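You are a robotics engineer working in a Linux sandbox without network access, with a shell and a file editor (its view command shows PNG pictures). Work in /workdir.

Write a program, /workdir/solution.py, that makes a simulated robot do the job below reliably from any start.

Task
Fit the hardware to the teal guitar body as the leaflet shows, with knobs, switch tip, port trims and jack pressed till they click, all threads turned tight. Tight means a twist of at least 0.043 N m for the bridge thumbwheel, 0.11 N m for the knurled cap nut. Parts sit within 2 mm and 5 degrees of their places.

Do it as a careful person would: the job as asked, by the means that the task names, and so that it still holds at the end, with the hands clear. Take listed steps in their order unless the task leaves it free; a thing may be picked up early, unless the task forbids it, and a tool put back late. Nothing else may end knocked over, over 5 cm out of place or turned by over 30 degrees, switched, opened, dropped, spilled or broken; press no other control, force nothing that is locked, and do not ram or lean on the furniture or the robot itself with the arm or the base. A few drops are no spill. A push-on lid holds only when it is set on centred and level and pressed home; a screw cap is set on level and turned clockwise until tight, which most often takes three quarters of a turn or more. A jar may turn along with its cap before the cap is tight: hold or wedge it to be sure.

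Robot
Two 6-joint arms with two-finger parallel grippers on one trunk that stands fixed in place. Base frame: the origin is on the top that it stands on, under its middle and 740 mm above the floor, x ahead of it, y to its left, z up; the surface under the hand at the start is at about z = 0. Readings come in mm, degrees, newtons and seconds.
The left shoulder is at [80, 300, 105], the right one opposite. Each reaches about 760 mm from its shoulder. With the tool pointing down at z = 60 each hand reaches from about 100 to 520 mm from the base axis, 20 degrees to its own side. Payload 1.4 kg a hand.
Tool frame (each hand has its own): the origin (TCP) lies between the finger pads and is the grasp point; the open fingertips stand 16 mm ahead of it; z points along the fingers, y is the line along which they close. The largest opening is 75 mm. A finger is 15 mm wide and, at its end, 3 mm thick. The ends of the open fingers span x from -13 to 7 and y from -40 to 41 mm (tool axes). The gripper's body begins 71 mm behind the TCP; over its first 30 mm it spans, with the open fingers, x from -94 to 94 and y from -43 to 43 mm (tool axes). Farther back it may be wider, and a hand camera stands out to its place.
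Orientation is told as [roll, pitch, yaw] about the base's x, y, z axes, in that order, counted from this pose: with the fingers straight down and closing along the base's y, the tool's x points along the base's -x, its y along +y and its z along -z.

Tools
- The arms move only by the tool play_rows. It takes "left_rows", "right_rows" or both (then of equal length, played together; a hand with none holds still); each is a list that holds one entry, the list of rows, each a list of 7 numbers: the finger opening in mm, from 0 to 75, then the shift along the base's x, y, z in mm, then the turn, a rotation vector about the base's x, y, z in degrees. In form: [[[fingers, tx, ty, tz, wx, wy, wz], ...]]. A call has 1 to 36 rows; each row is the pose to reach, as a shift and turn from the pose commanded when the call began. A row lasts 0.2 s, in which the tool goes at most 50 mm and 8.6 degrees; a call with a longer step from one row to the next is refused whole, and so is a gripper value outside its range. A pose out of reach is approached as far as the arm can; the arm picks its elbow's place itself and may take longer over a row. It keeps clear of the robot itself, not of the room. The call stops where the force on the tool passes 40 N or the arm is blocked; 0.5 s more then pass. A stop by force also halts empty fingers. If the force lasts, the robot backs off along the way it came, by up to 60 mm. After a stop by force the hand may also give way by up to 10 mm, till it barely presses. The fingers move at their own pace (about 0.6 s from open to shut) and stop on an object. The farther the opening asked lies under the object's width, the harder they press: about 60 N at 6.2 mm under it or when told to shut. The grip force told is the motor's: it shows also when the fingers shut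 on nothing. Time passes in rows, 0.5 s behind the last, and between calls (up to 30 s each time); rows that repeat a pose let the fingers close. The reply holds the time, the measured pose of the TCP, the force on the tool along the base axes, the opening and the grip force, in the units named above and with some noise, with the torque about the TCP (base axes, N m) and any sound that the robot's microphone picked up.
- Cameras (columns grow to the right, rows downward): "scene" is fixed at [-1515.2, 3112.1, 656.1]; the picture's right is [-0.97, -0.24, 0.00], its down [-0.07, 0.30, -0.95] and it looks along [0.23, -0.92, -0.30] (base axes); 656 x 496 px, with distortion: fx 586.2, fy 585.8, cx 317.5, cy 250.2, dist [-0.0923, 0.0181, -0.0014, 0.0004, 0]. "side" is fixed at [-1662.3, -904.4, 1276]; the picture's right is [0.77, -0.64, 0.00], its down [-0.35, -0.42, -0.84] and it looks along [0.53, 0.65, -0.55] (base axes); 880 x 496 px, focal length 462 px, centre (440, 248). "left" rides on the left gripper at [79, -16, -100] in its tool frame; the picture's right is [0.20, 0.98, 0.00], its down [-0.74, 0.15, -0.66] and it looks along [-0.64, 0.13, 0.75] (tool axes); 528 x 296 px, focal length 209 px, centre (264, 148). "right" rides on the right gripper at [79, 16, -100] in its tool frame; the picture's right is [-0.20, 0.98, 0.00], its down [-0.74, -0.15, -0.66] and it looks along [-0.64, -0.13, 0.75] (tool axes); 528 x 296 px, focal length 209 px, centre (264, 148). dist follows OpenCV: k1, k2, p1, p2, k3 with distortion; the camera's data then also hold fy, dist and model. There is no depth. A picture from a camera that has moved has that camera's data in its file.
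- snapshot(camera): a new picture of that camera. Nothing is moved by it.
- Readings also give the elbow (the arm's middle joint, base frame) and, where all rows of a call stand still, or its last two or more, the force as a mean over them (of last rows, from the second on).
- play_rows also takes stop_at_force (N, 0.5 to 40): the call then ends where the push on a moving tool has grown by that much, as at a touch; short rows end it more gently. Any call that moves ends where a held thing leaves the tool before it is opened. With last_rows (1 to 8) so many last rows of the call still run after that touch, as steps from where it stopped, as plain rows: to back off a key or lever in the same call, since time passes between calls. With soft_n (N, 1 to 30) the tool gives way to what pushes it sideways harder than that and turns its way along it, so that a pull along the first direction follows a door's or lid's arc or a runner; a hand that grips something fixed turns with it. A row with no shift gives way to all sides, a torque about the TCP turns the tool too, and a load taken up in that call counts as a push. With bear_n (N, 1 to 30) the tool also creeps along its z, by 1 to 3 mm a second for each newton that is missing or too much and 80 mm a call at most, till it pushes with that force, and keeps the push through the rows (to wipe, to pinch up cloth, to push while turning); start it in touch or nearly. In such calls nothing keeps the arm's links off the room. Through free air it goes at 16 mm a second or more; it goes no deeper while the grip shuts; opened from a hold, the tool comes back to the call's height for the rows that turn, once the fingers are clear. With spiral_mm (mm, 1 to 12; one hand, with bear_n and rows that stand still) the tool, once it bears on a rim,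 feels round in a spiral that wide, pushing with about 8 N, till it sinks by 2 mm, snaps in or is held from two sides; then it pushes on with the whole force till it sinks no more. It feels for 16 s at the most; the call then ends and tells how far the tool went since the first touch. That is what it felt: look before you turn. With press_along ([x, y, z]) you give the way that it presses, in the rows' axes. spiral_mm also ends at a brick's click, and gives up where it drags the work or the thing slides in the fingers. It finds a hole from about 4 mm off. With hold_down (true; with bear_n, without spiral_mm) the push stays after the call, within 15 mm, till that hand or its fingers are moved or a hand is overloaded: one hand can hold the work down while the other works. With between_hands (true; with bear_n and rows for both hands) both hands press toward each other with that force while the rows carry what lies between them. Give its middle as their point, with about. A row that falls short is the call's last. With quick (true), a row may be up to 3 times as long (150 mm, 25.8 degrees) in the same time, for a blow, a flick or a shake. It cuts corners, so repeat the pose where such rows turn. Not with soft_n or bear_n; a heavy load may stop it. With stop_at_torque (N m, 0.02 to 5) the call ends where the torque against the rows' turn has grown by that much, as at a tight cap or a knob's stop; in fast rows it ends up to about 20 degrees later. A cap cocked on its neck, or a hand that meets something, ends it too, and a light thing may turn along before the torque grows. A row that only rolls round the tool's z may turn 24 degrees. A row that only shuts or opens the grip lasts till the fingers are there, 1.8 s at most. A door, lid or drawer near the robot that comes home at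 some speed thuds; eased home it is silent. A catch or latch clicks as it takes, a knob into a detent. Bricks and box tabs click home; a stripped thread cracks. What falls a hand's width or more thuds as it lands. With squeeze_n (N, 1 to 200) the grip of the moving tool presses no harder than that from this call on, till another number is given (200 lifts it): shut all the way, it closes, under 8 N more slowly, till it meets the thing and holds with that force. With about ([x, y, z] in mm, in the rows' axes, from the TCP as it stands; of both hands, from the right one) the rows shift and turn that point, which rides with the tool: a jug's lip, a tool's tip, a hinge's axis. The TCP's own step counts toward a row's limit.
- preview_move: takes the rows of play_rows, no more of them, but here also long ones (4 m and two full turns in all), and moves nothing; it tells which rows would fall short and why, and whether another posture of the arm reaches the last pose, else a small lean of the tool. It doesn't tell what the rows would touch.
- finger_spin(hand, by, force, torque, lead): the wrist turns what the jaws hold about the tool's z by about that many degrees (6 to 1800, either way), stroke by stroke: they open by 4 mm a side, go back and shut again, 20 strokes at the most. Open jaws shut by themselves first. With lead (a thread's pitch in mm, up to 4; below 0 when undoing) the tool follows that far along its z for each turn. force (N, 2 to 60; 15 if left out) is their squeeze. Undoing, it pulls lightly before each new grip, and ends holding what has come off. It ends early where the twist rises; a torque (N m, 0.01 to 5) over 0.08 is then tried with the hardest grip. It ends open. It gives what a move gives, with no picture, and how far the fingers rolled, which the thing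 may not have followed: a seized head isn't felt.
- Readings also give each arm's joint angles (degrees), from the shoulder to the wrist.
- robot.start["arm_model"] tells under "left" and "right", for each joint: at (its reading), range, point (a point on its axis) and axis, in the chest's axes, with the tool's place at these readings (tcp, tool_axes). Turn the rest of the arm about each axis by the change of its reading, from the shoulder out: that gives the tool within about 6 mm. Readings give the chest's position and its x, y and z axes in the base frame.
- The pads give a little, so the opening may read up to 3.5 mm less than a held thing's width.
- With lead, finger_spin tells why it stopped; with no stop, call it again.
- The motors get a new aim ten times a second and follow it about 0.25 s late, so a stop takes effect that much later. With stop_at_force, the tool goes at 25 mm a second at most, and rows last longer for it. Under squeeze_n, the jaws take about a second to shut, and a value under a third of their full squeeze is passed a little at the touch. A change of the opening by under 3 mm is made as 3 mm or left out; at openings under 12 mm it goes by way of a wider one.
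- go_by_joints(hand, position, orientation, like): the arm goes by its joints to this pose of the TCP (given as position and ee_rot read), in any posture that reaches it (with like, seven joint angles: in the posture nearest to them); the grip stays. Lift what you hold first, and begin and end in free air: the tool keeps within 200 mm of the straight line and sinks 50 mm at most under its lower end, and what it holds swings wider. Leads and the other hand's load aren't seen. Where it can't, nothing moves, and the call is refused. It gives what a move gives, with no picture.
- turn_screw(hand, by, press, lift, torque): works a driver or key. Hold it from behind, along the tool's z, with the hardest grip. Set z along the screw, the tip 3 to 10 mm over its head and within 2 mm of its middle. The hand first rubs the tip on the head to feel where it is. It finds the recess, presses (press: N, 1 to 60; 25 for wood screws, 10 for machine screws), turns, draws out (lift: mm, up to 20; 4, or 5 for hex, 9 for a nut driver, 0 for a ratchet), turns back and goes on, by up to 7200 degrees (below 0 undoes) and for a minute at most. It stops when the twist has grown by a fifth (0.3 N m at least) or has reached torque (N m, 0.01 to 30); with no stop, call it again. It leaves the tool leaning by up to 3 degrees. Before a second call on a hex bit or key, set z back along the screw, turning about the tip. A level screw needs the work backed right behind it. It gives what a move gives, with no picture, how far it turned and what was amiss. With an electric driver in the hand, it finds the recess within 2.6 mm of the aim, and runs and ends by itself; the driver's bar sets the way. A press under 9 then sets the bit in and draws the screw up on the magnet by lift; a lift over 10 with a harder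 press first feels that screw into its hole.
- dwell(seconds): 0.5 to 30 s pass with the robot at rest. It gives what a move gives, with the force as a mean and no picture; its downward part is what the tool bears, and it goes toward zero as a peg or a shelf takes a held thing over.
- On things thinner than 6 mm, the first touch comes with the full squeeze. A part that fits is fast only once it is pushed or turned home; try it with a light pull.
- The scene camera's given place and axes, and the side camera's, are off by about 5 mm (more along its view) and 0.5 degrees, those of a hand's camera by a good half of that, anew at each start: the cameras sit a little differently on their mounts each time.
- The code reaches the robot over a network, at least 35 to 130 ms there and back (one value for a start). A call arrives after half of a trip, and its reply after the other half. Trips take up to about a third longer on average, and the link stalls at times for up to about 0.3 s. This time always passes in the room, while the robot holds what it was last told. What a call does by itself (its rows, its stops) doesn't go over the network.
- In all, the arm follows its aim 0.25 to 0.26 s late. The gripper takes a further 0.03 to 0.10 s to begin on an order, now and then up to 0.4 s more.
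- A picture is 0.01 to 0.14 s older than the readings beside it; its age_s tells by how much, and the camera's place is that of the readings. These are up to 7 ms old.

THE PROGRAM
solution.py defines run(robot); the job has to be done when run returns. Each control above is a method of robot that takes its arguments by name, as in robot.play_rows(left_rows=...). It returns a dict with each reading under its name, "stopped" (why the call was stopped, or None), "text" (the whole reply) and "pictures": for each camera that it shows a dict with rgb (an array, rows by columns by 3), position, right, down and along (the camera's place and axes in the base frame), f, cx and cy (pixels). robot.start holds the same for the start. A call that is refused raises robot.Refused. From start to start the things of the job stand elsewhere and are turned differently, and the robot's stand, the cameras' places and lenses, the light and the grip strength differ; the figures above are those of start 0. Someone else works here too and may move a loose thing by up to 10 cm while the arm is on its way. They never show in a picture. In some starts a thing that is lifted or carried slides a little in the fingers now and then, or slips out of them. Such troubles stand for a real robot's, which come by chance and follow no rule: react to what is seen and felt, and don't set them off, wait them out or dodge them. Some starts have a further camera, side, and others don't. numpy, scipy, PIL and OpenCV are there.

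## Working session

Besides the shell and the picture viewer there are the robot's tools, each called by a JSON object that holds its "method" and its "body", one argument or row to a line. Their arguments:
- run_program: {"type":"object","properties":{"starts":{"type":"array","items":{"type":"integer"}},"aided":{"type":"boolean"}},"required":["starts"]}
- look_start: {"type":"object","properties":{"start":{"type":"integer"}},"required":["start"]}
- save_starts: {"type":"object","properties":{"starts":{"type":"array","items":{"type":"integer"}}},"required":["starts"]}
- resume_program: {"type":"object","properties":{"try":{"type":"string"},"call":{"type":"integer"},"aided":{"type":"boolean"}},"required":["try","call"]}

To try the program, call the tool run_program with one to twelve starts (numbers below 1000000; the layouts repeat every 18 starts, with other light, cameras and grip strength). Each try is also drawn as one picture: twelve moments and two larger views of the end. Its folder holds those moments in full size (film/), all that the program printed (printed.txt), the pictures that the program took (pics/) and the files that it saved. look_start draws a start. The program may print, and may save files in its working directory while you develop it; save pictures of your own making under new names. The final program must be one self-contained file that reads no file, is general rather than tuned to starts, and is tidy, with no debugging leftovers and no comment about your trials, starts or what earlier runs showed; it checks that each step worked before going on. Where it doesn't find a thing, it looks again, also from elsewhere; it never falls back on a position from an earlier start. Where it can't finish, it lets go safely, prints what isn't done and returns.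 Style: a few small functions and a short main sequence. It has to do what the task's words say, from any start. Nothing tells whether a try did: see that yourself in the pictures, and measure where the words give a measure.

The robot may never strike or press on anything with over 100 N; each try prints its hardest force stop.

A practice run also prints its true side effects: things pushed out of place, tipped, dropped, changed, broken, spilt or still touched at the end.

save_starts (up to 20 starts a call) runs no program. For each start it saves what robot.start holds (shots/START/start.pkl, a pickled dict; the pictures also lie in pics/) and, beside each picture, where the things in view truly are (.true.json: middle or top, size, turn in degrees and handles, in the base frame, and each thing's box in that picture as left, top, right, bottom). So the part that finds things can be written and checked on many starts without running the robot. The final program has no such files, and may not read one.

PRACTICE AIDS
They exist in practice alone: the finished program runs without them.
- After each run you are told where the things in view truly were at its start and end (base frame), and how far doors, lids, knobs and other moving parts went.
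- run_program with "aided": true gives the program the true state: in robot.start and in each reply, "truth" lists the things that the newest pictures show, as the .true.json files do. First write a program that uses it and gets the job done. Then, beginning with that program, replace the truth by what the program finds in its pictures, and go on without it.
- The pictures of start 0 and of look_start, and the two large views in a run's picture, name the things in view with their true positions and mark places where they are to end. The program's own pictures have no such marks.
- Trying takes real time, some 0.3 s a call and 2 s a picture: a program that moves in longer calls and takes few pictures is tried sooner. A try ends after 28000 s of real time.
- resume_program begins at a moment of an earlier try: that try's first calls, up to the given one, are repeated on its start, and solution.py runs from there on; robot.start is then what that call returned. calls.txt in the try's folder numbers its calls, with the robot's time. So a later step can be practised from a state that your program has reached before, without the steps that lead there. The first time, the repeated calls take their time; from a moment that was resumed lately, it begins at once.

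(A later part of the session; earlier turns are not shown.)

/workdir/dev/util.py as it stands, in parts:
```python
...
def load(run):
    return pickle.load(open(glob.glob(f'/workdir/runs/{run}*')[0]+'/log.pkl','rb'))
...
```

```bash
cd /workdir && cat dev/env.py dev/lg.py dev/v.py dev/z.py dev/tr.py dev/t10.py dev/t4.py dev/t5.py dev/layouts.py; ls runs
```

```text
"""offline environment: execs the sources with the dev wrapper"""
import sys,glob,pickle,os,time
sys.path.insert(0,'/workdir/dev')
for _f in sorted(glob.glob('/workdir/src/p*.py')): exec(compile(open(_f).read(),_f,'exec'))
RESUME_FILE,RESUME_CALL=None,0
exec(compile(open('/workdir/dev/wrap.py').read(),'/workdir/dev/wrap.py','exec'))
from util import mont
import builtins
np.set_printoptions(precision=2,suppress=True,linewidth=220)
KINDS={k.name:k for k in list(globals().values()) if isinstance(k,Kind)}
TXT=_TXT
def rundir(run): return sorted(glob.glob(f'/workdir/runs/{run}*' if '_' not in run else f'/workdir/runs/{run}'))[0]
class Run:
    def __init__(s,run):
        s.dir=rundir(run); s.base,s.log,s.dumps=pickle.load(open(s.dir+'/log.pkl','rb'))
    def reply(s,call): return s.log[call-s.base][2]
    def picture(s,call,cam=None):
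        r=s.reply(call); cam=cam or list(r['pictures'])[0]; p=dict(r['pictures'][cam])
        if not hasattr(s,'files'):
            fs=sorted(glob.glob(f'{s.dir}/pics/*_left.png')+glob.glob(f'{s.dir}/pics/*_right.png'),key=lambda f:int(os.path.basename(f).split('_')[0]))
            s.files=dict(zip([i+s.base for i,l in enumerate(s.log) if l[0]=='snapshot'][::-1],fs[::-1]))
        f=[s.files.get(call,f'{s.dir}/pics/000_{cam}.png')]
        p['rgb']=np.ascontiguousarray(cv2.imread(f[0])[:,:,::-1]); return p
    def dump(s,call): return [d for d in s.dumps if d['call']==call][-1]
    def view(s,d):
        v=View(s.picture(d['call']),d['camera']).behind([(hand_shape(d['gap']),d['tool'])],2); v.balance(np.array([4.75,0,0])); return v
    def model(s,d):
        m=[(KINDS[n].shape if lv is None else sunk(KINDS[n].shape,lv),T) for n,T,_,lv in sorted(d['things'],key=lambda t:t[0]=='guitar body' or -t[1][2,3]-KINDS[t[0]].height)]
        return ([(KINDS[d['load'][0]].shape,d['tool']@d['load'][1])] if d['load'] else [])+m
    def cell(s,call=None):
        f=sorted(glob.glob(s.dir+'/ck*.pkl'))[-1] if call is None else f'{s.dir}/ck{call:04d}.pkl'
        return restore(f,None)
class Fake:
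    """ideal kinematic robot; pictures from a given run's start"""
    class Refused(Exception): pass
    def __init__(s,start): s.start=start; s.r=dict(start)
    def play_rows(s,**k):
        for h in SHOULDERS:
            if h+'_rows' in k:
                T0=read_pose(s.r,h); last=T0; assert len(k[h+'_rows'][0])<=36
                for row in k[h+'_rows'][0]:
                    T=stepped(T0,np.array(row[1:])); d=step_to(last,T); last=T
                    assert norm(d[:3])<50 and norm(d[3:])<8.6,d
                s.r=dict(s.r); s.r[h+'_position']=T[:3,3]; s.r[h+'_ee_rot']=Rotation.from_matrix((T@inv(DOWN))[:3,:3]).as_euler('xyz',degrees=True); s.r[h+'_finger_gap']=row[0]
        s.r['stopped']=None; return s.r
    def snapshot(s,camera): return s.start
class Replay:
    class Refused(Exception): pass
    def __init__(s,R,at=None):
        s.R=R; s.i=R.base if at is None else at
        s.start=dict(R.reply(s.i)); s.start['pictures']={c:R.picture(s.i,c) for c in s.start['pictures'] if c in SHOULDERS}
        _STATE['base']=s.i; _LOG[:]=[None]
    def __getattr__(s,name):
        def call(**k):
            s.i+=1; _LOG.append(None)
            if s.i-s.R.base>=len(s.R.log): raise EOFError
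            n,kk,r=s.R.log[s.i-s.R.base]; assert n==name,(s.i,n,name)
            r=dict(r); r['pictures']={c:s.R.picture(s.i,c) for c in r['pictures']}; return r
        return call
def overlay(view,model,centre=None,half=40,size=300,scale=1,gamma=1):
    im=(255*(np.clip(view.rgb,0,255)/255)**gamma).astype(np.uint8)
    if centre is None: x0,y0,x1,y1=0,0,im.shape[1],im.shape[0]
    else:
        c=view.project(np.array(centre,float)); hp=max(int(half*view.f/max(view.depth(centre),30)),6); scale=size/(2*hp)
        x0,y0=int(c[0])-hp,int(c[1])-hp;x1,y1=x0+2*hp,y0+2*hp
    M=np.array([[scale,0,-(x0-0.5)*scale-0.5],[0,scale,-(y0-0.5)*scale-0.5]])
    out=cv2.warpAffine(im,M,(int(round((x1-x0)*scale)),int(round((y1-y0)*scale))),flags=cv2.INTER_CUBIC)
    if model:
        P,px,N,t=view.edges(model,spacing=max(5/scale,0.8))
        for (u,v),tt in zip(px,t): cv2.circle(out,(int((u-x0)*scale*8-4),int((v-y0)*scale*8-4)),5,[(255,0,255),(255,0,0),(0,255,0),(0,128,255),(255,255,0),(0,255,255)][tt],-1,cv2.LINE_AA,3)
    return out
SHORT={'open black pickup':'black pickup','covered silver pickup':'silver pickup','pickup ring':'pickup ring','gold bridge':'bridge','silver tailpiece':'tailpiece','control panel':'control panel','black knob':'knob','bridge thumbwheel':'thumbwheel','knurled cap nut':'cap nut','amber switch tip':'switch tip','jack socket':'jack','large port trim':'large port trim','small port trim':'small port trim','teal guitar body':'guitar body','peg board':'peg board'}
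def truth_of(R,upto=10**9):
    out=[]
    for i,(n,k,r) in enumerate(R.log[:upto]):
        for t in r.get('truth') or []:
            if t['name'] in SHORT and 'centre' in t and not any(u['k']==SHORT[t['name']] and norm(np.subtract(u['centre'],t['centre']))<6 for u in out): out.append(dict(t,k=SHORT[t['name']]))
    return out
def reprocess(R,upto=10**9,each=None):
    rp=Replay(R); cell=Cell(rp); TXT.clear()
    for i,(n,k,r) in enumerate(R.log[:upto]):
        if n=='play_rows':
            for a in cell.arms:
                if a.name+'_rows' in k:
                    T0=a.reading
                    for row in k[a.name+'_rows'][0][:-2]: a.went_by(solve_joints(inv(a.gauge.shoulder)@stepped(T0,np.array(row[1:]))))
                    a.take(r)
        if n=='snapshot':
            a=[a for a in cell.arms if a.name==k['camera']][0]; rp.i=i-1; _LOG[:]=[None]*i
            v,seen=cell.look(a)
            if each: each(i,cell,a,v)
    return cell
def compare(cell,truth):
    P=[];Q=[];out=[]
    def mid(t): return carry(t.pose,(8,-10.5,0) if t.kind is BODY else (0,0,t.kind.height/2))[:2]
    for t in cell.scene.things:
        c=[u for u in truth if u['k']==t.kind.name and norm(mid(t)-u['centre'][:2])<45]
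        if c: u=min(c,key=lambda u:norm(mid(t)-u['centre'][:2])); P.append(mid(t));Q.append(u['centre'][:2]);out.append(u)
        else: print('   FALSE',t.kind.name,mid(t))
    print('   missing',[(u['k'],u['centre'][:2]) for u in truth if not any(u is o for o in out)])
    P,Q=np.array(P),np.array(Q); A=cv2.estimateAffinePartial2D(P,Q,method=cv2.LMEDS)[0]; s=np.hypot(A[0,0],A[0,1]); e=norm(P@A[:,:2].T+A[:,2]-Q)
    print('   found',len(P),'of',len(truth),'shift',(Q-P).mean(0),'scale %.4f yaw %.2f'%(s,np.degrees(np.arctan2(A[1,0],A[0,0]))),'err med %.1f max %.1f'%(np.median(e),e.max()),out[e.argmax()]['k'])
__all__=[k for k in globals() if not k.startswith("__")]
import sys,glob,re
d=sorted(glob.glob(f'/workdir/runs/{sys.argv[1]}'))[0]; a=int(sys.argv[2]) if len(sys.argv)>2 else -1; b=int(sys.argv[3]) if len(sys.argv)>3 else 10**9
skip=sys.argv[4].split(',') if len(sys.argv)>4 else ['cand','sight','fingers','look','unmatched']
for l in open(d+'/log.txt'):
    l=re.sub(r'(\| )?head pan, tilt: \[.*?\]( \|)?|; the commanded pose.*','',l); w=l.split()
    if w[1:]==['TEXT','play_rows']: continue
    if w and w[0].isdigit():
        if not a<=int(w[0])<=b or (len(w)>1 and w[1] in skip): continue
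    print(l.rstrip()[:260])
"""v.py RUN calls [half] [size] [gamma] -> tmp/v.png ; crops round the load or the last mounted thing; prints the truth near"""
import sys; sys.path.insert(0,'/workdir/dev')
from env import *
R=Run(sys.argv[1]); half=float(sys.argv[3]) if len(sys.argv)>3 else 55; size=int(sys.argv[4]) if len(sys.argv)>4 else 400; both=len(sys.argv)>5
ims=[]
for c in map(int,sys.argv[2].split(',')):
    d=R.dump(c); v=R.view(d); m=R.model(d)
    name,T=(d['load'][0],d['tool']@d['load'][1]) if d['load'] else [(t[0],t[1]) for t in d['things']][-1]
    ctr=carry(T,(0,0,KINDS[name].height/2))
    if half==0: ims+=[overlay(v,m,scale=size/528)]
    else: ims+=[overlay(v,None,ctr,half,size)]*both+[overlay(v,m,ctr,half,size)]
    tr=[(t['centre'],t['yaw'],t['tilt']) for t in R.reply(c).get('truth',[]) if SHORT.get(t['name'])==name and norm(np.subtract(t['centre'],ctr))<30]
    print(c,name,ctr,tr)
cols=max(1,1600//ims[0].shape[1]); ims+=[ims[0]*0]*(-len(ims)%min(cols,len(ims)))
cv2.imwrite('/workdir/tmp/v.png',np.vstack([np.hstack(ims[k:k+cols]) for k in range(0,len(ims),cols)])[:,:,::-1])
"""z.py size item... ; item = RUN:call:kind(load|name prefix):half[:dx,dy,dz][:o]"""
import sys; sys.path.insert(0,'/workdir/dev')
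from env import *
size=int(sys.argv[1]); ims=[]; Rs={}
for it in sys.argv[2:]:
    w=it.split(':'); R=Rs.setdefault(w[0],None) or Run(w[0]); Rs[w[0]]=R
    d=min(R.dumps,key=lambda d:abs(d['call']-int(w[1]))); v=R.view(d); v.rgb=R.picture(d['call'])['rgb'].astype(np.float32)
    if w[2]!='load' and not any(w[2] in t[0] for t in d['things']): print('no',it); continue
    name,T=(d['load'][0],d['tool']@d['load'][1]) if w[2]=='load' else min([(t[0],t[1]) for t in d['things'] if w[2] in t[0]],key=lambda t:norm(t[1][:3,3]-d['tool'][:3,3]))
    off=np.array(eval(w[4]),float) if len(w)>4 and w[4] else (0,0,KINDS[name].height/2)
    ims.append(overlay(v,R.model(d) if len(w)>5 else None,carry(T,off),float(w[3]),size,gamma=0.8))
cols=1600//size; ims+=[ims[0]*0]*(-len(ims)%min(cols,len(ims)))
cv2.imwrite('/workdir/tmp/v.png',np.vstack([np.hstack(ims[k:k+cols]) for k in range(0,len(ims),cols)])[:,:,::-1])
"""tr.py RUN [call] : true poses on the body (body frame) at a call, from the latest truth of each"""
import sys; sys.path.insert(0,'/workdir/dev')
from env import *
def onbody(R,call=10**9):
    body=None; seen={}
    for i,(n,k,r) in enumerate(R.log[:call-R.base+1]):
        tr=r.get('truth') or []
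        for t in tr:
            if t['name']=='teal guitar body': body=t
        if body is None: continue
        TB=flat(*body['centre'][:2],38,body['yaw']+90)@flat(-6,10.7)
        for t in tr:
            if t['name'] in SHORT and t is not body and 'centre' in t and any(u is body for u in tr):
                p=carry(inv(TB),t['centre'])
                if abs(p[0])<175 and abs(p[1])<190 and -12<p[2]<30:
                    key=[k for k in seen if k[0]==SHORT[t['name']] and norm(np.subtract(k[1:],p[:2]))<12]
                    seen[key[0] if key else (SHORT[t['name']],*p[:2])]=(i+R.base,p,t['yaw']-body['yaw'],t['tilt'])
    return body,seen
if __name__=='__main__':
    R=Run(sys.argv[1]); body,seen=onbody(R,int(sys.argv[2]) if len(sys.argv)>2 else 10**9)
    print(body['centre'],body['yaw'])
    for k,(c,p,y,t) in seen.items(): print('%5d %-16s'%(c,k[0]),p.round(1),y%360,t)
import sys; sys.path.insert(0,'/workdir/dev')
from env import *
BY=[-99,-99,1,-299,201,201,301,301,-299,101,-299,-299,-299,-299,101,201,-299,101]
for run in sys.argv[1:]:
    R=Run(run); print(run)
    lines=open(R.dir+'/log.txt').read().split('\n'); last=None; body=dict(centre=[358,BY[int(run.split('start')[1])%18]],yaw=-90)
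    tb={}
    for i,(n,k,r) in enumerate(R.log):
        for t in r.get('truth') or []:
            if t['name']=='teal guitar body': body=t
        tb[i]=body
    for l in lines:
        w=l.split()
        if len(w)>1 and w[1]=='seen':
            c=int(w[0]); d=R.dump(c); name=d['load'][0]; K=KINDS[name]
            if name==last: continue
            last=name
            B=[t[1] for t in d['things'] if t[0]=='guitar body'][0]; P=d['tool']@d['load'][1]
            tr=[t for t in R.reply(c)['truth'] if SHORT.get(t['name'])==name]
            b=tb[c]; TB=flat(*b['centre'][:2],38,b['yaw']+90)@flat(-6,10.7)
            if not tr: continue
            h={'black pickup':23,'silver pickup':23}.get(name,K.height)
            mine=carry(inv(B)@P,(0,0,h/2)); t=min(tr,key=lambda t:norm(carry(inv(TB),t['centre'])-mine)); e=mine-carry(inv(TB),t['centre'])
            ray=mine-carry(inv(B),d['camera'][:3,3]); ray/=norm(ray)
            v=R.view(d); fr=d['tool']@flat(z=10); m=fit(v,[(K.shape,P)],fr,(4,0.6,4,0.5,1,0.7),(4,3,2,1.5,1.5)); dl=(carry(inv(B)@m.move@P,(0,0,h/2))-mine)@ray
            print('  %4d %-16s'%(c,name),d['arm'][0],'err',e.round(1),'along %.1f cross %.1f'%(e@ray,norm(e-ray*(e@ray))),'fit says %.1f'%-dl,'tilt',t['tilt'])
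from env import *
for run in sys.argv[1:]:
    R=Run(run); t=time.time(); casts=[]
    c=reprocess(R,each=lambda i,c,a,v:casts.append((a.side,*a.cast))); print(run,'%.0f s'%(time.time()-t)); compare(c,truth_of(R)); casts=np.array(casts)
    for a in c.arms:
        E=a.gauge.equations(a.gauge.sightings); print('  ',a.name,len(E),'chi2 pct',np.percentile([m@m for _,m,_ in E] or [0],[50,75,90,100]),a.gauge.camera_doubt(a.joints),'base',a.gauge.state[6],'cast',casts[casts[:,0]==a.side,1:].mean(0),casts[casts[:,0]==a.side,1:].std(0))
    open(f'../tmp/{run}.txt','w').write('\n'.join(TXT))
from env import *
R=Run(sys.argv[1]); cell=R.cell()
for a in cell.arms: print(a.name,a.joints,a in cell.parked)
for seat in SEATS:
    host=cell.scene.find(seat.host)[0]; goal=host.pose@seat.offset
    for hop in range(3):
        t=time.time()
        things=[t for t in cell.scene.find(seat.kind) if t.rest]
        if not things: print('none',seat.kind.name); break
        p=min((plan_move(cell,t,goal@flat(z=seat.release)) for t in things),key=lambda p:p.cost)
        T0=p.thing.pose@p.source@inv(p.load.hold); T1=p.target@inv(p.load.hold)
        print(seat.kind.name,p.arm.name,'cost %.0f'%p.cost,'direct' if p.direct else 'RELAY',p.thing.pose[:2,3],p.target[:2,3],'tilts %.0f %.0f'%(180-tilt_of(T0),180-tilt_of(T1)),'room',room_in(p.arm.gauge.joints_for(np.array([T0,T1]))),'%.1fs'%(time.time()-t))
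        cell.scene.things.remove(p.thing)
        if p.direct:
            cell.scene.things.append(Thing(seat.kind,cell.body.place,inv(cell.body.pose)@goal)); break
        cell.scene.things+=things_at(p.thing.rest,p.target@inv(p.thing.rest.pose))
import json,glob,pickle,numpy as np
SHORT={'open black pickup':'black','covered silver pickup':'silver','pickup ring':'ring','gold bridge':'bridge','silver tailpiece':'tailpiece','control panel':'panel','black knob':'knob','bridge thumbwheel':'wheel','knurled cap nut':'nut','amber switch tip':'tip','jack socket':'jack','large port trim':'large','small port trim':'small','teal guitar body':'body'}
def layout(s):
    T=[]
    ls=[json.load(open(f))['things'] for f in sorted(glob.glob(f'/workdir/shots/{s}/pics/*.true.json'))]
    for f in glob.glob(f'/workdir/runs/00[4-6]_start{s}/log.pkl'):
        ls+=[r['truth'] for n,k,r in pickle.load(open(f,'rb')) if 'truth' in r]
    for l in ls:
        for t in l:
            t=dict(t); t['k']=SHORT.get(t['name'],t['name'])
            if 'centre' in t and not any(u['k']==t['k'] and np.linalg.norm(np.subtract(u['centre'],t['centre']))<5 for u in T): T.append(t)
    return T
if __name__=='__main__':
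    A={s:layout(s) for s in range(18)}
    pickle.dump(A,open('/workdir/tmp/layouts.pkl','wb'))
    for s,T in A.items():
        n=sum(t['k'] in SHORT.values() for t in T)
        print(s,n,' '.join(f"{t['k'][:4]}({t['centre'][0]:.0f},{t['centre'][1]:.0f}"+(f",{t['yaw']:.0f})" if t['k'] not in('knob','large','small','nut','tip') else ')') for t in T if t['k'] in SHORT.values() and t['k'] not in('nut',)))
    print(set(t['k'] for T in A.values() for t in T))
002_start1
003_start0
004_start13
005_start13
005_start2
005_start6
006_start2
006_start9
007_start2
007_start20
008_start2
009_start13
009_start2
009_start7
010_start0
010_start4
010_start9
011_start0
012_start0
013_start0
013_start3
013_start9
014_start3
015_start2
015_start3
015_start4
015_start9
```

```bash
cd /workdir && python3 dev/lg.py 015_start9 70 260 | cut -c1-200 | head -190
```

```text
74 island [277.6 -328.4] 0.72
76 new peg board [271.5 -335.5] -82.4 0.53
76 CHECKPOINT survey real 99 cpu 14
76 PLAN black pickup left 10.8 True 7.00
82 focus 0.88 325 [0.56 -0.30 0.42 0.05 -0.04 -0.03]
85 at grasp [-0.04 -0.32 0.52 -0.14 0.18 0.10]
86 gripped 37.8 38 [0.50 -2.70 0.90]
90 load 0.79 282 [-0.91 0.02 -0.06 -0.15 -0.04 -0.12] loose 0.86 [-1.55 0.12 0.79 -0.42 -0.58 -0.19]
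90 focus 0.79 383 [0.13 -0.20 -0.05 0.09 -0.05 -0.01]
92 load 0.75 282 [0.01 0.00 -0.02 -0.07 0.00 -0.00] loose 0.80 [-1.13 0.20 1.53 -0.25 -0.85 -0.05]
92 focus 0.74 434 [0.41 0.15 -0.02 0.07 0.01 0.08]
92 line [0.46 -0.44 -1.57 -0.16 -0.15 -0.01]
94 load 0.75 282 [0.00 0.00 -0.01 -0.05 0.01 -0.00] loose 0.81 [-1.11 0.16 1.49 -0.15 -0.79 -0.09]
94 focus 0.73 438 [0.01 -0.24 -0.09 -0.01 0.03 0.02]
94 line [0.05 -0.22 -0.67 -0.23 -0.13 -0.01]
95 push 3.50 left 11.5 lag -0.70 [-0.50 -0.50 -0.60]
96 push 4.20 left 7.95 lag -0.02 [-0.20 0.20 0.00]
97 push 3.52 left 4.43 lag -0.02 [-0.50 -0.30 -0.70]
98 push 3.52 left 3.13 lag 2.20 [0.40 -0.40 6.50]
99 push 1.30 left 2.57 lag 2.95 [2.30 -2.60 10.0]
99 TRY black pickup (0 0) [0.36 -0.03 -0.43 0.16 0.07 0.02] [2.30 -2.60 10.0]
100 load 0.72 282 [-0.01 0.01 -0.01 -0.00 0.16 0.05] loose 0.72 [0.23 -0.04 -0.37 0.02 0.40 0.02]
100 focus 0.75 410 [-0.28 0.02 -1.11 0.04 0.14 -0.04]
100 seen [0.59 -0.03 0.69 0.13 0.09 0.02]
104 focus 0.67 758 [-0.42 0.70 2.54 0.87 0.53 0.08]
104 locate black pickup 0.61 309 [0.12 -0.07 -0.00 -0.00 0.00 0.17] loose 0.61 [-0.12 -0.29 0.21 -0.56 0.19 0.11]
104 CHECKPOINT black pickup real 126 cpu 15
104 PLAN silver pickup right 7.76 True 7.00
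111 focus 0.85 538 [0.04 -0.09 1.40 -0.04 -0.05 0.08]
112 at grasp [0.21 -0.22 0.66 -0.11 -0.02 -0.08]
113 gripped 37.8 38 [0.00 -1.10 -0.60]
117 load 0.72 438 [0.19 0.06 -0.07 0.09 -0.35 0.16] loose 0.74 [0.29 0.09 -0.26 0.44 -0.37 0.31]
117 focus 0.54 693 [-1.17 -0.19 1.27 0.17 0.67 0.10]
119 load 0.61 439 [0.05 0.06 -0.08 0.09 -0.06 0.28] loose 0.64 [0.89 0.23 -1.34 0.57 0.73 0.16]
119 focus 0.52 727 [0.10 0.18 1.05 0.10 -0.08 0.37]
119 line [0.33 0.37 1.49 0.63 0.02 0.62]
122 load 0.67 439 [0.05 0.04 -0.08 0.12 0.03 0.07] loose 0.69 [0.18 0.07 -0.33 0.43 0.12 0.12]
122 focus 0.52 734 [0.29 -0.50 -0.14 -0.00 0.08 -0.15]
122 line [-0.08 0.29 1.51 0.24 0.07 0.13]
125 load 0.69 439 [0.06 0.01 -0.09 0.16 0.06 0.03] loose 0.69 [0.19 0.05 -0.33 0.46 0.12 0.06]
125 focus 0.51 772 [-0.27 -0.07 0.17 0.01 0.04 0.04]
125 line [-0.39 0.04 -0.19 0.31 0.14 0.14]
126 push 3.50 left 11.8 lag 0.13 [3.00 3.70 0.00]
127 push 3.37 left 9.53 lag 1.21 [0.00 0.10 -1.20]
128 push 2.29 left 7.38 lag 1.35 [0.40 0.40 -0.30]
129 push 2.15 left 4.14 lag 0.26 [4.00 2.00 -0.40]
130 push 3.24 left 3.23 lag 2.59 [4.10 3.30 3.80]
131 push 0.91 left 2.83 lag 3.10 [0.60 2.10 3.80]
131 TRY silver pickup (0 0) [-0.85 -0.10 -0.17 0.18 -0.07 -0.17] [0.60 2.10 3.80]
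132 load 0.59 439 [0.06 0.02 -0.06 0.10 0.00 0.05] loose 0.63 [0.96 0.19 -1.38 0.16 0.86 -0.17]
132 focus 0.54 721 [0.10 -0.34 -0.84 -0.15 0.03 0.09]
132 seen [-1.02 0.23 0.73 0.24 -0.09 -0.31]
136 focus 0.51 1192 [-0.49 0.30 0.22 -0.21 -0.21 -0.54]
136 locate silver pickup 0.67 498 [-0.18 0.10 0.00 -0.00 -0.00 0.60] loose 0.69 [-1.59 0.19 2.10 -0.38 0.66 0.53]
136 CHECKPOINT silver pickup real 156 cpu 16
136 PLAN pickup ring right 37.9 True 21.0
140 focus 0.95 412 [-0.26 -0.78 0.24 -0.02 0.03 -0.16]
141 at grasp [-0.01 0.02 0.67 0.14 0.04 0.04]
142 gripped 44.8 46 [-0.80 -0.70 0.40]
146 load 0.70 342 [-0.18 0.05 -0.10 0.07 0.11 0.25] loose 0.70 [-0.02 0.11 -0.47 0.05 0.08 0.24]
146 focus 0.55 790 [-0.15 -0.80 0.81 -0.75 0.16 -0.19]
146 locate black pickup 0.40 93 [-1.15 -0.22 0.00 0.00 -0.00 -0.13] loose 0.40 [-0.99 -0.07 1.42 0.31 -1.94 -0.04]
148 load 0.86 343 [0.04 0.02 -0.08 0.07 -0.13 -0.07] loose 0.86 [0.20 0.08 -0.49 0.06 -0.13 -0.05]
148 focus 0.58 686 [-0.39 0.51 -0.27 -0.05 -0.00 0.21]
148 line [-0.41 1.02 -1.12 0.04 0.00 0.26]
151 load 0.86 343 [0.02 0.00 -0.06 0.02 -0.02 0.01] loose 0.87 [0.15 0.06 -0.38 0.06 0.00 -0.00]
151 focus 0.58 694 [-0.64 0.15 -0.06 0.01 0.05 -0.09]
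151 line [-0.53 0.44 -0.13 0.04 0.07 -0.13]
154 load 0.85 343 [0.00 0.02 -0.07 -0.02 -0.00 -0.01] loose 0.85 [0.10 0.05 -0.30 -0.01 -0.00 -0.01]
154 focus 0.55 729 [0.02 0.18 0.22 0.08 -0.07 0.09]
154 line [-0.81 -0.49 -1.94 -0.08 0.11 -0.13]
157 push 3.50 left 14.9 lag -0.01 [2.90 4.10 3.00]
158 push 3.51 left 10.1 lag -1.34 [1.00 1.50 0.10]
159 push 4.84 left 3.92 lag -2.68 [2.30 3.70 0.20]
160 push 4.32 left 3.31 lag 1.03 [3.20 4.50 5.70]
161 push 2.47 left 2.80 lag 2.99 [1.80 2.50 6.20]
161 TRY pickup ring (0 0) [-0.09 -0.71 -0.20 -0.22 -0.20 -0.22] [1.80 2.50 6.20]
162 load 0.70 342 [-0.13 0.04 -0.05 -0.13 0.14 0.01] loose 0.70 [-0.07 0.07 -0.21 -0.29 0.12 0.01]
162 focus 0.57 737 [-0.17 -0.22 -0.49 -0.09 0.10 -0.09]
162 seen [0.16 -0.44 0.39 0.00 -0.17 -0.09]
166 focus 0.57 1282 [0.86 0.00 -0.01 0.00 -0.06 -0.14]
166 locate pickup ring 0.78 403 [-0.02 0.03 0.00 0.00 -0.00 -0.00] loose 0.78 [-0.39 0.18 0.48 0.91 0.06 0.05]
166 CHECKPOINT pickup ring real 182 cpu 18
166 PLAN pickup ring right 9.88 True 7.00
170 focus 0.87 436 [0.53 -0.70 0.40 -0.14 -0.01 -0.00]
172 at grasp [0.58 -0.47 -0.88 -0.08 -0.05 0.07]
173 gripped 44.8 46 [3.50 1.10 3.20]
177 load 0.79 374 [0.05 0.02 -0.10 0.06 0.10 0.24] loose 0.80 [0.19 0.07 -0.39 0.16 0.14 0.23]
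177 focus 0.64 763 [0.50 0.46 -3.66 -0.28 -0.52 -0.24]
177 locate silver pickup 0.03 39 [0.03 0.00 0.00 0.00 0.00 -0.04] loose 0.03 [0.01 0.00 0.03 0.11 0.04 -0.04]
179 load 0.85 373 [0.04 -0.03 -0.09 0.07 0.37 0.03] loose 0.86 [0.17 0.01 -0.37 0.11 0.46 0.05]
179 focus 0.50 828 [0.48 1.14 -0.71 0.04 0.08 0.04]
179 line [1.01 1.52 -3.16 0.16 -0.38 0.09]
182 load 0.89 371 [-0.01 0.01 -0.08 0.08 0.59 -0.00] loose 0.89 [0.11 0.05 -0.34 0.11 0.71 0.01]
182 focus 0.50 830 [0.10 0.03 -0.83 -0.03 0.08 -0.05]
182 line [1.24 1.29 -3.09 0.32 -0.69 -0.06]
185 load 0.89 368 [-0.08 -0.00 -0.08 0.10 0.93 0.00] loose 0.89 [0.06 0.05 -0.37 0.14 1.10 0.03]
185 focus 0.48 830 [0.26 0.46 -1.63 -0.02 0.05 -0.05]
185 line [1.64 1.36 -3.33 0.26 -0.56 -0.12]
188 push 3.50 left 17.3 lag 1.62 [-0.70 -2.50 27.0]
189 push 1.88 left 16.1 lag 2.30 [-1.90 -1.00 28.2]
190 push 1.20 left 14.9 lag 2.37 [-0.80 -2.10 28.1]
191 push 1.13 left 13.8 lag 2.36 [-1.30 -2.80 28.3]
192 push 1.14 left 13.0 lag 2.66 [-0.70 -2.80 28.4]
192 TRY pickup ring (0 0) [-2.52 -1.77 9.95 -0.36 0.36 0.20] [-0.70 -2.80 28.4]
193 load 0.87 364 [-0.22 -0.02 -0.11 0.32 0.97 -0.14] loose 0.88 [0.06 0.10 -0.69 0.55 1.25 -0.12]
193 focus 0.09 787 [-0.82 0.33 0.43 0.04 -0.02 0.17]
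193 PRINT the guitar body is not where it was
197 TEXT play_rows heard: thud, thud
197 CHECKPOINT pickup ring real 215 cpu 19
197 PLAN tailpiece left 0.00 True 0.00
202 focus 0.67 337 [0.70 0.50 0.08 0.01 -0.02 -0.04]
203 at grasp [-0.03 0.48 -0.06 0.18 -0.25 -0.07]
204 gripped 17.1 18 [1.20 -0.20 1.20]
207 new small port trim [609.0 528.4] -0.04 0.52
208 load 0.25 218 [-0.84 0.19 -0.01 -0.00 0.02 -0.10] loose 0.29 [0.48 -0.20 -2.24 -0.00 1.43 -0.45]
208 focus 0.60 1013 [-0.71 -0.81 -0.78 -0.12 0.31 -0.02]
210 load 0.36 216 [-0.87 0.25 -0.02 -0.01 -0.03 -0.13] loose 0.37 [-1.54 0.45 1.09 -0.03 -0.76 -0.02]
210 focus 0.48 971 [-0.02 -0.28 1.04 0.12 0.32 -0.20]
210 line [-1.08 -1.06 -0.98 -0.22 0.31 -0.45]
213 load 0.36 215 [0.00 0.04 -0.01 -0.01 -0.04 -0.03] loose 0.36 [0.25 -0.03 -0.44 -0.05 0.15 -0.09]
213 focus 0.47 992 [0.44 1.27 0.43 0.11 0.05 0.23]
213 line [0.04 1.55 1.08 0.38 0.01 0.02]
216 load 0.34 215 [0.01 -0.02 -0.00 -0.01 -0.01 -0.01] loose 0.35 [0.10 -0.05 -0.17 -0.06 0.08 -0.02]
216 focus 0.46 988 [-0.36 -0.09 -0.32 -0.09 -0.07 0.14]
216 line [-0.71 0.07 -0.64 0.00 -0.01 0.35]
218 push 3.50 left 17.5 lag -0.37 [1.10 -0.60 -0.70]
219 push 3.87 left 14.7 lag 0.71 [-1.10 0.60 0.90]
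220 push 2.79 left 12.4 lag 1.16 [0.50 -0.80 -0.20]
221 push 2.34 left 9.98 lag 1.08 [0.10 0.50 0.10]
222 push 2.42 left 7.37 lag 0.89 [-0.10 -1.10 0.20]
223 push 2.61 left 4.75 lag 0.88 [-0.20 0.30 1.00]
224 push 2.62 left 2.84 lag 1.59 [0.20 -0.50 0.00]
225 push 1.91 left 1.65 lag 2.31 [-0.60 -0.90 0.60]
226 push 1.19 left 1.35 lag 3.20 [0.60 -0.40 4.20]
226 TRY tailpiece (0 0) [0.06 0.04 -1.65 -0.01 -0.14 0.02] [0.60 -0.40 4.20]
227 load 0.35 213 [-0.06 0.06 -0.01 0.01 -0.03 -0.03] loose 0.34 [-0.64 0.13 0.89 -0.03 -0.59 0.02]
227 focus 0.54 825 [0.07 1.15 1.95 0.10 0.50 -0.66]
227 seen [0.10 -1.06 -3.58 -0.11 -0.67 0.72]
231 focus 0.50 1306 [-0.37 -0.84 -1.64 0.02 -0.38 0.61]
231 locate tailpiece 0.41 321 [-1.28 -0.23 -0.00 0.00 -0.00 0.13] loose 0.42 [0.32 0.09 -3.03 0.16 -1.32 -0.04]
231 CHECKPOINT tailpiece real 245 cpu 21
231 PLAN cap nut right 105.3 True 39.0
237 focus 0.67 580 [-0.14 -0.17 -0.04 -0.00 -0.17 -0.07]
239 at grasp [0.59 0.04 0.55 -0.02 -0.13 -0.06]
240 gripped 14.7 16 [1.20 -0.20 2.10]
244 load 0.57 48 [0.15 -0.12 -0.00 0.01 -0.01 -0.01] loose 0.64 [-1.06 -0.21 1.59 -0.02 -0.32 0.03]
244 focus 0.42 402 [-0.79 0.70 -0.14 -0.03 -0.21 0.07]
246 load 0.60 49 [-0.03 -0.05 0.00 -0.00 -0.01 0.01] loose 0.60 [-0.93 -0.06 1.21 -0.02 -0.40 0.02]
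246 focus 0.34 605 [0.12 0.89 -0.02 0.17 -0.15 -0.31]
246 line [1.62 1.63 2.22 0.17 -0.55 -0.45]
249 load 0.55 49 [-0.01 -0.02 0.00 0.00 -0.02 -0.00] loose 0.58 [-0.49 -0.05 0.62 0.00 -0.59 -0.00]
249 focus 0.35 604 [-0.92 0.46 -0.19 -0.02 0.01 0.04]
249 line [-0.89 1.00 0.20 0.10 0.15 0.19]
252 load 0.55 49 [0.03 -0.03 0.00 -0.00 -0.01 -0.00] loose 0.57 [-0.26 -0.02 0.40 -0.02 -0.15 0.02]
252 focus 0.36 607 [0.09 0.28 -0.23 0.01 -0.04 -0.04]
252 line [-0.71 0.94 -0.24 0.02 0.16 0.09]
255 push 3.50 left 8.10 lag 1.52 [2.00 1.30 1.50]
256 push 1.98 left 7.70 lag 3.10 [1.80 0.40 3.20]
256 TRY cap nut (0 0) [-1.07 -0.41 4.72 0.06 0.12 -0.10] [1.80 0.40 3.20]
257 load 0.58 48 [-0.09 -0.11 -0.00 0.01 -0.02 -0.02] loose 0.62 [-0.63 -0.15 0.74 0.03 -0.77 -0.02]
257 focus 0.36 617 [-0.36 -0.47 0.06 -0.02 0.04 0.06]
257 seen [-0.58 0.06 4.72 0.09 0.06 -0.16]
258 CHECKPOINT thread real 276 cpu 22
258 RANGE -24 20
```

```bash
cd /workdir && grep -h "TEXT" runs/015_start*/log.txt | sed -E 's/^[0-9]+ //; s/(\| )?head pan, tilt: \[[^]]*\]( \|)?//; s/-?[0-9]+(\.[0-9]+)?/N/g' | sort | uniq -c | sort -rn | cut -c1-330 | head -30; python3 - <<'E'
import pickle
b,L,D=pickle.load(open('/workdir/runs/015_start9/log.pkl','rb'))
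for n,k,r in L:
    if 'snap' in r.get('text','') and n=='play_rows':
        print({a:(v if a!='text' else '') for a,v in r.items() if not a.startswith(('left','right','chest'))}); print(r['text']); break
E
```

```text
     21 TEXT play_rows heard: thud
     13 TEXT play_rows heard: snap
      4 TEXT play_rows heard: thud, thud
      3 TEXT play_rows stopped in row N (left hand): the held thing left the tool; the commanded pose is now the measured one
      3 TEXT play_rows heard: thud, thud, thud, thud
      1 TEXT play_rows heard: thud, thud, thud
{'stopped': None, 'text': '', 'time': 1132.5, 'heard': 'snap', 'truth': [{'name': 'open black pickup', 'centre': [352.0, 112.0, 40.0], 'size': [38.0, 70.0, 23.0], 'yaw': 90.0, 'tilt': 0, 'foot_top_z': [28.0, 51.0]}, {'name': 'covered silver pickup', 'centre': [352.0, 28.0, 40.0], 'size': [38.0, 70.0, 23.0], 'yaw': 90.0, 'tilt': 0, 'foot_top_z': [28.0, 51.0]}, {'name': 'pickup ring', 'centre': [352.0, 112.0, 42.0], 'size': [46.0, 91.0, 8.0], 'yaw': -91.0, 'tilt': 0, 'foot_top_z': [38.0, 46.0]}, {'name': 'pickup ring', 'centre': [-123.0, -879.0, -736.0], 'size': [46.0, 91.0, 8.0], 'yaw': 6.0, 'tilt': 0, 'foot_top_z': [-740.0, -732.0]}, {'name': 'gold bridge', 'centre': [353.0, 156.0, 53.0], 'size': [13.0, 87.0, 12.0], 'yaw': -90.0, 'tilt': 2, 'foot_top_z': [46.0, 60.0]}, {'name': 'silver tailpiece', 'centre': [353.0, 211.0, 47.0], 'size': [18.0, 102.0, 12.0], 'yaw': 90.0, 'tilt': 0, 'foot_top_z': [41.0, 53.0]}, {'name': 'control panel', 'centre': [257.0, 160.0, 39.0], 'size': [176.0, 35.0, 37.0], 'yaw': -90.0, 'tilt': 0, 'foot_top_z': [21.0, 58.0]}, {'name': 'black knob', 'centre': [229.0, 498.0, 9.0], 'size': [19.0, 19.0, 18.0], 'yaw': 29.0, 'tilt': 0, 'foot_top_z': [0.0, 18.0]}, {'name': 'black knob', 'centre': [257.0, 224.0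, 51.0], 'size': [19.0, 19.0, 18.0], 'yaw': -119.0, 'tilt': 3, 'foot_top_z': [42.0, 61.0]}, {'name': 'black knob', 'centre': [486.0, 431.0, 9.0], 'size': [19.0, 19.0, 18.0], 'yaw': 122.0, 'tilt': 0, 'foot_top_z': [0.0, 18.0]}, {'name': 'black knob', 'centre': [283.0, 311.0, 9.0], 'size': [19.0, 19.0, 18.0], 'yaw': -151.0, 'tilt': 0, 'foot_top_z': [0.0, 18.0]}, {'name': 'bridge thumbwheel', 'centre': [316.0, 157.0, 45.0], 'size': [18.0, 17.0, 6.0], 'yaw': 123.0, 'tilt': 0, 'foot_top_z': [42.0, 48.0]}, {'name': 'knurled cap nut', 'centre': [286.0, 223.0, 45.0], 'size': [16.0, 16.0, 14.0], 'yaw': -130.0, 'tilt': 180, 'foot_top_z': [38.0, 52.0]}, {'name': 'knurled cap nut', 'centre': [395.0, 212.0, 60.0], 'size': [16.0, 16.0, 14.0], 'yaw': -101.0, 'tilt': 0, 'foot_top_z': [53.0, 67.0]}, {'name': 'amber switch tip', 'centre': [277.0, 93.0, 44.0], 'size': [10.0, 10.0, 17.0], 'yaw': -56.0, 'tilt': 109, 'foot_top_z': [35.0, 53.0]}, {'name': 'jack socket', 'centre': [452.0, -267.0, 10.0], 'size': [22.0, 22.0, 30.0], 'yaw': -37.0, 'tilt': 80, 'foot_top_z': [-7.0, 27.0]}], 'pictures': {}}
time: 1132.5
left_position: [259.7, 222.5, 62.5]
left_ee_rot: [1.0, 5.6, -0.1]
left_ft_force: [3.2, -1.4, 16.2]
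left_moment: [0.01, -0.15, -0.04]
left_finger_gap: 17.8
left_grasp_force: 58.6
left_joint angles: [17.2, 3.7, 0.0, 116.5, 65.5, 89.3, 17.0]
left_elbow: [95.0, 289.1, 367.9]
right_position: [7.9, -600.9, 188.2]
right_ee_rot: [0.3, -20.4, -100.1]
right_ft_force: [-0.1, -0.2, 0.1]
right_moment: [0.03, 0.01, 0.0]
right_finger_gap: 18.5
right_grasp_force: 0.2
right_joint angles: [-99.9, -0.5, 0.0, 90.6, 69.5, 89.8, 0.1]
right_elbow: [57.0, -317.0, 368.8]
left joints allow a turn about the tool's z of: [140.0, -100.0]
chest position: [0.0, -0.1, 105.1]
chest axes: [[1.0, 0.0, 0.0001], [0.0, 1.0, 0.0001], [-0.0001, -0.0001, 1.0]]
heard: snap
```

```bash
cd /workdir && python3 - <<'E'
import pickle
b,L,D=pickle.load(open('/workdir/runs/015_start9/log.pkl','rb'))
for i in range(170,197):
    n,k,r=L[i]
    if n=='play_rows':
        h='right'
        print(i,r[h+'_position'],r[h+'_ee_rot'],r[h+'_ft_force'],r[h+'_moment'],r[h+'_joint angles'],r[h+'_elbow'],r.get('heard'), 'L',r['left_position'])
    else:
        print(i,[(t['name'],t['centre'],t['tilt']) for t in r['truth'] if 'ring' in t['name'] or 'silver pickup' in t['name'] or 'body' in t['name']])
E
python3 dev/v.py 015_start9 177,185,193 0 528
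```

```text
170 [('covered silver pickup', [352.0, 28.0, 40.0], 0), ('pickup ring', [351.0, 112.0, 42.0], 0), ('pickup ring', [528.0, -178.0, 4.0], 0)]
171 [527.5, -178.4, 28.5] [0.1, -8.5, 76.8] [-4.1, -1.4, -1.1] [-0.03, -0.01, 0.01] [16.5, 54.6, 0.0, 45.7, 75.6, 82.6, -60.0] [285.0, -233.0, 258.1] None L [5.2, 600.5, 184.6]
172 [526.9, -178.5, 20.4] [0.2, -8.3, 76.4] [3.1, 1.0, 3.5] [0.18, -0.25, 0.07] [16.6, 54.6, 0.0, 47.5, 73.9, 82.7, -59.7] [285.0, -233.0, 258.1] None L [5.2, 600.5, 184.6]
173 [526.7, -179.0, 19.9] [0.3, -8.4, 76.4] [3.5, 1.1, 3.2] [-0.01, 0.05, -0.05] [16.5, 54.5, 0.0, 47.8, 73.7, 82.6, -59.7] [285.0, -233.0, 258.1] None L [5.2, 600.5, 184.6]
174 [531.4, -177.6, 61.5] [-4.2, -10.8, 77.0] [0.6, 0.6, -2.0] [0.01, -0.05, -0.04] [16.5, 49.2, 0.0, 48.2, 73.6, 82.8, -59.5] [270.9, -238.0, 278.0] None L [5.2, 600.5, 184.6]
175 [353.2, 31.6, 102.8] [2.0, -6.5, -2.8] [-2.7, -3.0, -1.7] [0.04, 0.01, 0.03] [45.6, 42.7, 0.0, 50.2, 81.3, 93.5, 48.1] [199.0, -158.1, 299.2] None L [5.2, 600.6, 184.6]
176 [('covered silver pickup', [352.0, 28.0, 40.0], 0), ('pickup ring', [351.0, 112.0, 42.0], 0), ('pickup ring', [353.0, 28.0, 85.0], 0), ('teal guitar body', [358.0, 101.0, 29.0], 0)]
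177 [('covered silver pickup', [352.0, 28.0, 40.0], 0), ('pickup ring', [351.0, 112.0, 42.0], 0), ('pickup ring', [353.0, 28.0, 85.0], 0), ('teal guitar body', [358.0, 101.0, 29.0], 0)]
178 [353.6, 35.0, 72.8] [1.7, -7.2, -2.5] [2.1, 0.2, 5.8] [0.1, 0.26, -0.02] [46.2, 42.1, 0.0, 58.1, 73.8, 94.3, 48.3] [195.8, -158.0, 300.9] None L [5.2, 600.6, 184.6]
179 [('covered silver pickup', [352.0, 28.0, 40.0], 0), ('pickup ring', [351.0, 112.0, 42.0], 0), ('pickup ring', [355.0, 31.0, 55.0], 0), ('teal guitar body', [358.0, 101.0, 29.0], 0)]
180 [353.4, 35.3, 72.1] [1.6, -7.4, -2.3] [3.1, 1.5, 9.5] [-0.04, 0.19, 0.02] [46.3, 42.0, 0.0, 58.3, 73.6, 94.5, 48.3] [195.8, -158.0, 300.9] None L [5.2, 600.6, 184.6]
181 [353.6, 35.2, 71.8] [1.6, -7.4, -2.4] [1.8, 1.7, 10.2] [-0.11, 0.12, 0.04] [46.2, 42.0, 0.0, 58.5, 73.4, 94.4, 48.3] [195.8, -158.0, 300.9] None L [5.2, 600.6, 184.6]
182 [('covered silver pickup', [352.0, 28.0, 40.0], 0), ('pickup ring', [351.0, 112.0, 42.0], 0), ('pickup ring', [355.0, 31.0, 55.0], 0), ('teal guitar body', [358.0, 101.0, 29.0], 0)]
183 [353.2, 35.2, 70.8] [2.1, -7.9, -2.4] [2.1, 0.1, 16.4] [-0.38, 0.16, 0.05] [46.3, 41.0, 0.0, 60.3, 71.9, 94.5, 48.3] [193.0, -160.0, 304.0] None L [5.2, 600.6, 184.6]
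184 [353.1, 35.7, 70.3] [1.8, -8.4, -2.4] [0.6, -1.0, 18.8] [-0.18, 0.13, -0.01] [46.6, 40.9, 0.0, 60.6, 71.6, 95.1, 48.5] [193.1, -160.1, 305.1] None L [5.2, 600.6, 184.6]
185 [('covered silver pickup', [352.0, 28.0, 40.0], 0), ('pickup ring', [351.0, 112.0, 42.0], 0), ('pickup ring', [355.0, 32.0, 55.0], 0), ('teal guitar body', [358.0, 101.0, 29.0], 0)]
186 [353.2, 35.6, 69.6] [1.9, -8.4, -2.4] [1.1, -0.7, 22.6] [-0.3, 0.1, 0.0] [46.5, 40.8, 0.0, 60.8, 71.4, 95.1, 48.5] [192.0, -160.2, 304.9] None L [5.2, 600.6, 184.6]
187 [353.0, 35.3, 68.8] [1.8, -8.7, -2.3] [-0.9, -1.5, 25.7] [-0.33, 0.03, 0.04] [46.6, 40.6, 0.0, 61.5, 70.9, 95.3, 48.5] [192.0, -161.2, 306.0] None L [5.2, 600.6, 184.6]
188 [352.0, 34.7, 66.9] [1.6, -8.5, -2.3] [-0.7, -2.5, 27.0] [-0.35, 0.0, -0.02] [46.6, 40.6, 0.0, 61.8, 70.8, 95.3, 48.5] [192.0, -160.0, 305.2] None L [5.2, 600.6, 184.6]
189 [352.1, 34.6, 65.7] [1.6, -8.5, -2.3] [-1.9, -1.0, 28.2] [-0.41, -0.02, 0.01] [46.6, 40.6, 0.0, 62.1, 70.5, 95.3, 48.5] [192.0, -161.0, 304.9] None L [5.2, 600.6, 184.6]
190 [352.6, 34.5, 64.6] [1.6, -8.5, -2.4] [-0.8, -2.1, 28.1] [-0.37, 0.0, -0.03] [46.6, 40.6, 0.0, 62.4, 70.2, 95.3, 48.5] [192.0, -161.0, 304.9] None L [5.2, 600.6, 184.6]
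191 [352.2, 34.9, 63.5] [1.6, -8.4, -2.3] [-1.3, -2.8, 28.3] [-0.37, 0.02, -0.01] [46.7, 40.7, 0.0, 62.4, 70.1, 95.3, 48.5] [191.9, -159.9, 305.0] None L [5.2, 600.6, 184.6]
192 [352.1, 35.3, 62.6] [1.7, -8.6, -2.3] [-0.7, -2.8, 28.4] [-0.36, 0.04, 0.0] [46.7, 40.5, 0.0, 63.0, 69.6, 95.4, 48.5] [190.9, -161.0, 306.0] None L [5.2, 600.6, 184.6]
193 [('covered silver pickup', [352.0, 28.0, 40.0], 0), ('pickup ring', [351.0, 112.0, 42.0], 0), ('pickup ring', [355.0, 33.0, 55.0], 0), ('teal guitar body', [358.0, 101.0, 29.0], 0)]
194 [360.3, 42.7, 85.5] [2.7, -9.8, -2.7] [1.5, 2.5, 0.9] [-0.01, -0.01, 0.06] [46.7, 42.5, 0.0, 54.4, 74.7, 95.7, 48.7] [196.2, -156.1, 300.2] None L [5.2, 600.6, 184.6]
195 [425.2, -438.4, 149.2] [3.1, -13.8, -49.4] [-0.6, 0.1, -1.4] [-0.05, -0.01, 0.01] [-22.1, 23.0, 0.0, 70.6, 72.7, 93.5, 26.5] [174.0, -346.0, 347.9] None L [5.2, 600.6, 184.6]
196 [5.5, -599.6, 187.7] [0.4, -20.0, -100.3] [-1.5, -1.5, 0.3] [0.02, 0.04, -0.01] [-100.5, -0.3, 0.0, 90.4, 69.9, 89.5, -0.2] [56.9, -318.0, 368.9] None L [5.2, 600.6, 184.6]
177 pickup ring [349.16  24.22  88.37] [([353.0, 28.0, 85.0], 90.0, 0)]
185 pickup ring [348.56  26.58  59.48] [([355.0, 32.0, 55.0], 90.0, 0)]
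193 pickup ring [348.61  25.81  51.55] [([355.0, 33.0, 55.0], 90.0, 0)]
```

View /workdir/tmp/v.png

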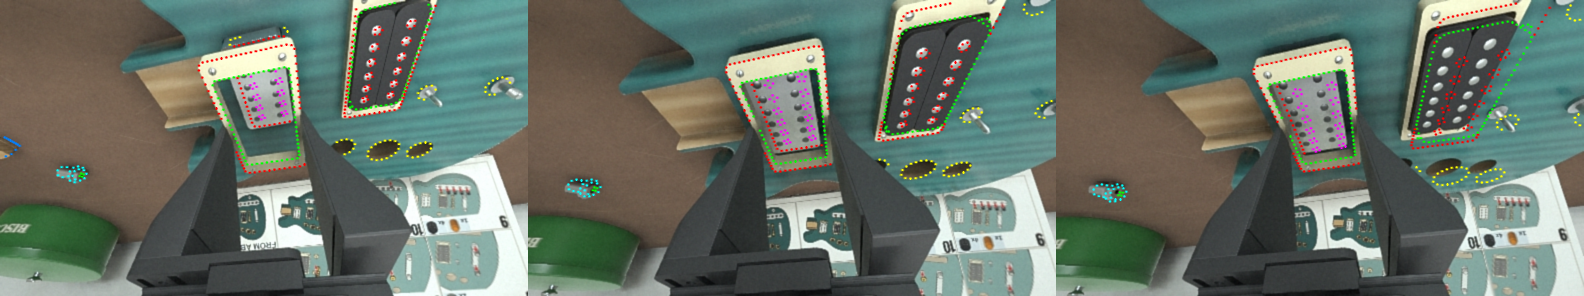

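```bash
cd /workdir && cat dev/x2.py dev/x3.py; grep -l spiral runs/*/calls.txt; grep -h -i "spiral\|felt\|sank" runs/*/log.txt runs/*/printed.txt 2>/dev/null | cut -c1-260 | head -30
```

```text
def resumed(cell):
    arm = cell.arms[1]; rng = np.random.default_rng(1); rec = []
    home = aimed(carry(cell.body.pose, (0, -30, 45)), 0, 0)
    arm.opening = 30
    cell.travel(arm, arm.gauge.joints_for(home)[0]); cell.look(arm)
    def shot(tag, step, reply):
        view = arm.view(); cam = view.camera
        m = fit(view, model_of([cell.body]), flat(*home[:3, 3]), (3, 3, 2, 0.3, 0.3, 0.5), (5, 3, 2, 1.5, 1.5))
        rec.append(dict(tag=tag, step=step, joints=arm.joints, ways=arm.ways, reading=arm.reading, tool=arm.tool, seen=inv(m.move) @ arm.tool, force=arm.force, moment=reply['right_moment'], support=m.support, time=reply['time']))
    for k in range(72):
        back = step_to(arm.tool, home)
        step = np.r_[rng.normal(size=3) * (0.7, 0.7, 0.5) * (1, 1, 3)[k % 3] + 0.7 * back[:3], 0.7 * back[3:]]
        mode = k // 24
        if mode == 0: rows = [step, step]
        if mode == 1: rows = [step + np.r_[a * np.array([1, 1, 1]), 0, 0, 0] for a in (3, 3, -2.2, -2.2, 1.5, 1.5, -1, -1, 0.6, 0.6, -0.3, -0.3, 0, 0)]
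        if mode == 2: rows = [step + np.r_[a * np.array([-2, -3, 3]), 0, 0, 0] for a in (1, 1, 1, 0.7, 0.45, 0.25, 0.1, 0, 0)]
        shot(mode, step, arm.play(rows))
    for k in range(12):
        arm.settle(flat(z=4) @ home); shot(3, None, arm.play([np.zeros(6)] * 2))
        step = np.array([0, 0, -6., 0, 0, 0])
        shot(4 + k % 2, step, arm.play([step * a for a in (0.25, 0.5, 0.75, 1, 1)]) if k % 2 == 0 else arm.play([np.zeros(6)] * 2, bear_n=3))
    _pk.dump(rec, open('rec.pkl', 'wb'))
def resumed(cell):
    arm = cell.arms[1]; rng = np.random.default_rng(1); rec = []
    cell.scene.things = [t for t in cell.scene.things if t.rest or t.kind in (BODY, BLACK, SILVER)]
    for p, (at, heading, tilt) in enumerate((((70, -40), 0, 0), ((-75, -60), 70, 0), ((100, -70), 0, 25))):
        home = aimed(carry(cell.body.pose, (*at, 0)), heading, tilt) @ flat(-min(tilt / 4, 6), 0, -16)
        arm.opening = 0
        cell.travel(arm, arm.gauge.joints_for(flat(z=40) @ home)[0]); cell.look(arm)
        arm.reach(flat(z=3) @ home); arm.settle(flat(z=3) @ home, 1)
        cmd = arm.reading; last = np.zeros(6)
        offs = [np.zeros(6)] + [np.array([0, 0, -z, 0, 0, 0.]) for z in (1.5, 3, 4.5, 6, 7.5)]
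        offs += [np.r_[rng.normal(size=2) * 1.5, -7.5, rng.normal(size=3) * 0.7] for _ in range(14)]
        offs += [np.array([0, 0, -z, 0, 0, 0.]) for z in (7.5, 9, 10.5, 7, 4, 2, 0)]
        for k, off in enumerate(offs):
            new = stepped(home * 0 + cmd, off); step = step_to(stepped(cmd, last), new); last = off
            r = arm.play([step / 2, step, step, step])
            seen = None
            if k < 6 or k > 19:
                view = arm.view(); m = fit(view, model_of([cell.body]), flat(*home[:3, 3]), (3, 3, 2, 0.5, 0.5, 0.5), (5, 3, 2, 1.5, 1.5)); seen = inv(m.move) @ arm.tool
            rec.append(dict(p=p, off=off, cmd=new, reading=arm.reading, tool=arm.tool, seen=seen, home=home, force=arm.force, moment=r['right_moment'], stopped=r['stopped']))
        lift(arm, 40)
    _pk.dump(rec, open('rec.pkl', 'wb'))
135 spiral [-0.56 0.83 2.76 -0.20 -0.41 -0.62] [3.90 -1.70 8.50]
107 spiral [-0.10 -0.62 6.27 -0.31 -0.23 0.75] [3.50 -0.90 9.20]
160 TEXT play_rows the right tool went since the first touch: [-1.0, 1.5, -10.2] | stopped in row 3 (right hand): it sank and bears again, or is held from two sides; the commanded pose is now the measured one
161 spiral [-2.20 1.35 4.38 -0.77 0.48 -0.03] [2.90 2.60 4.50]
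```

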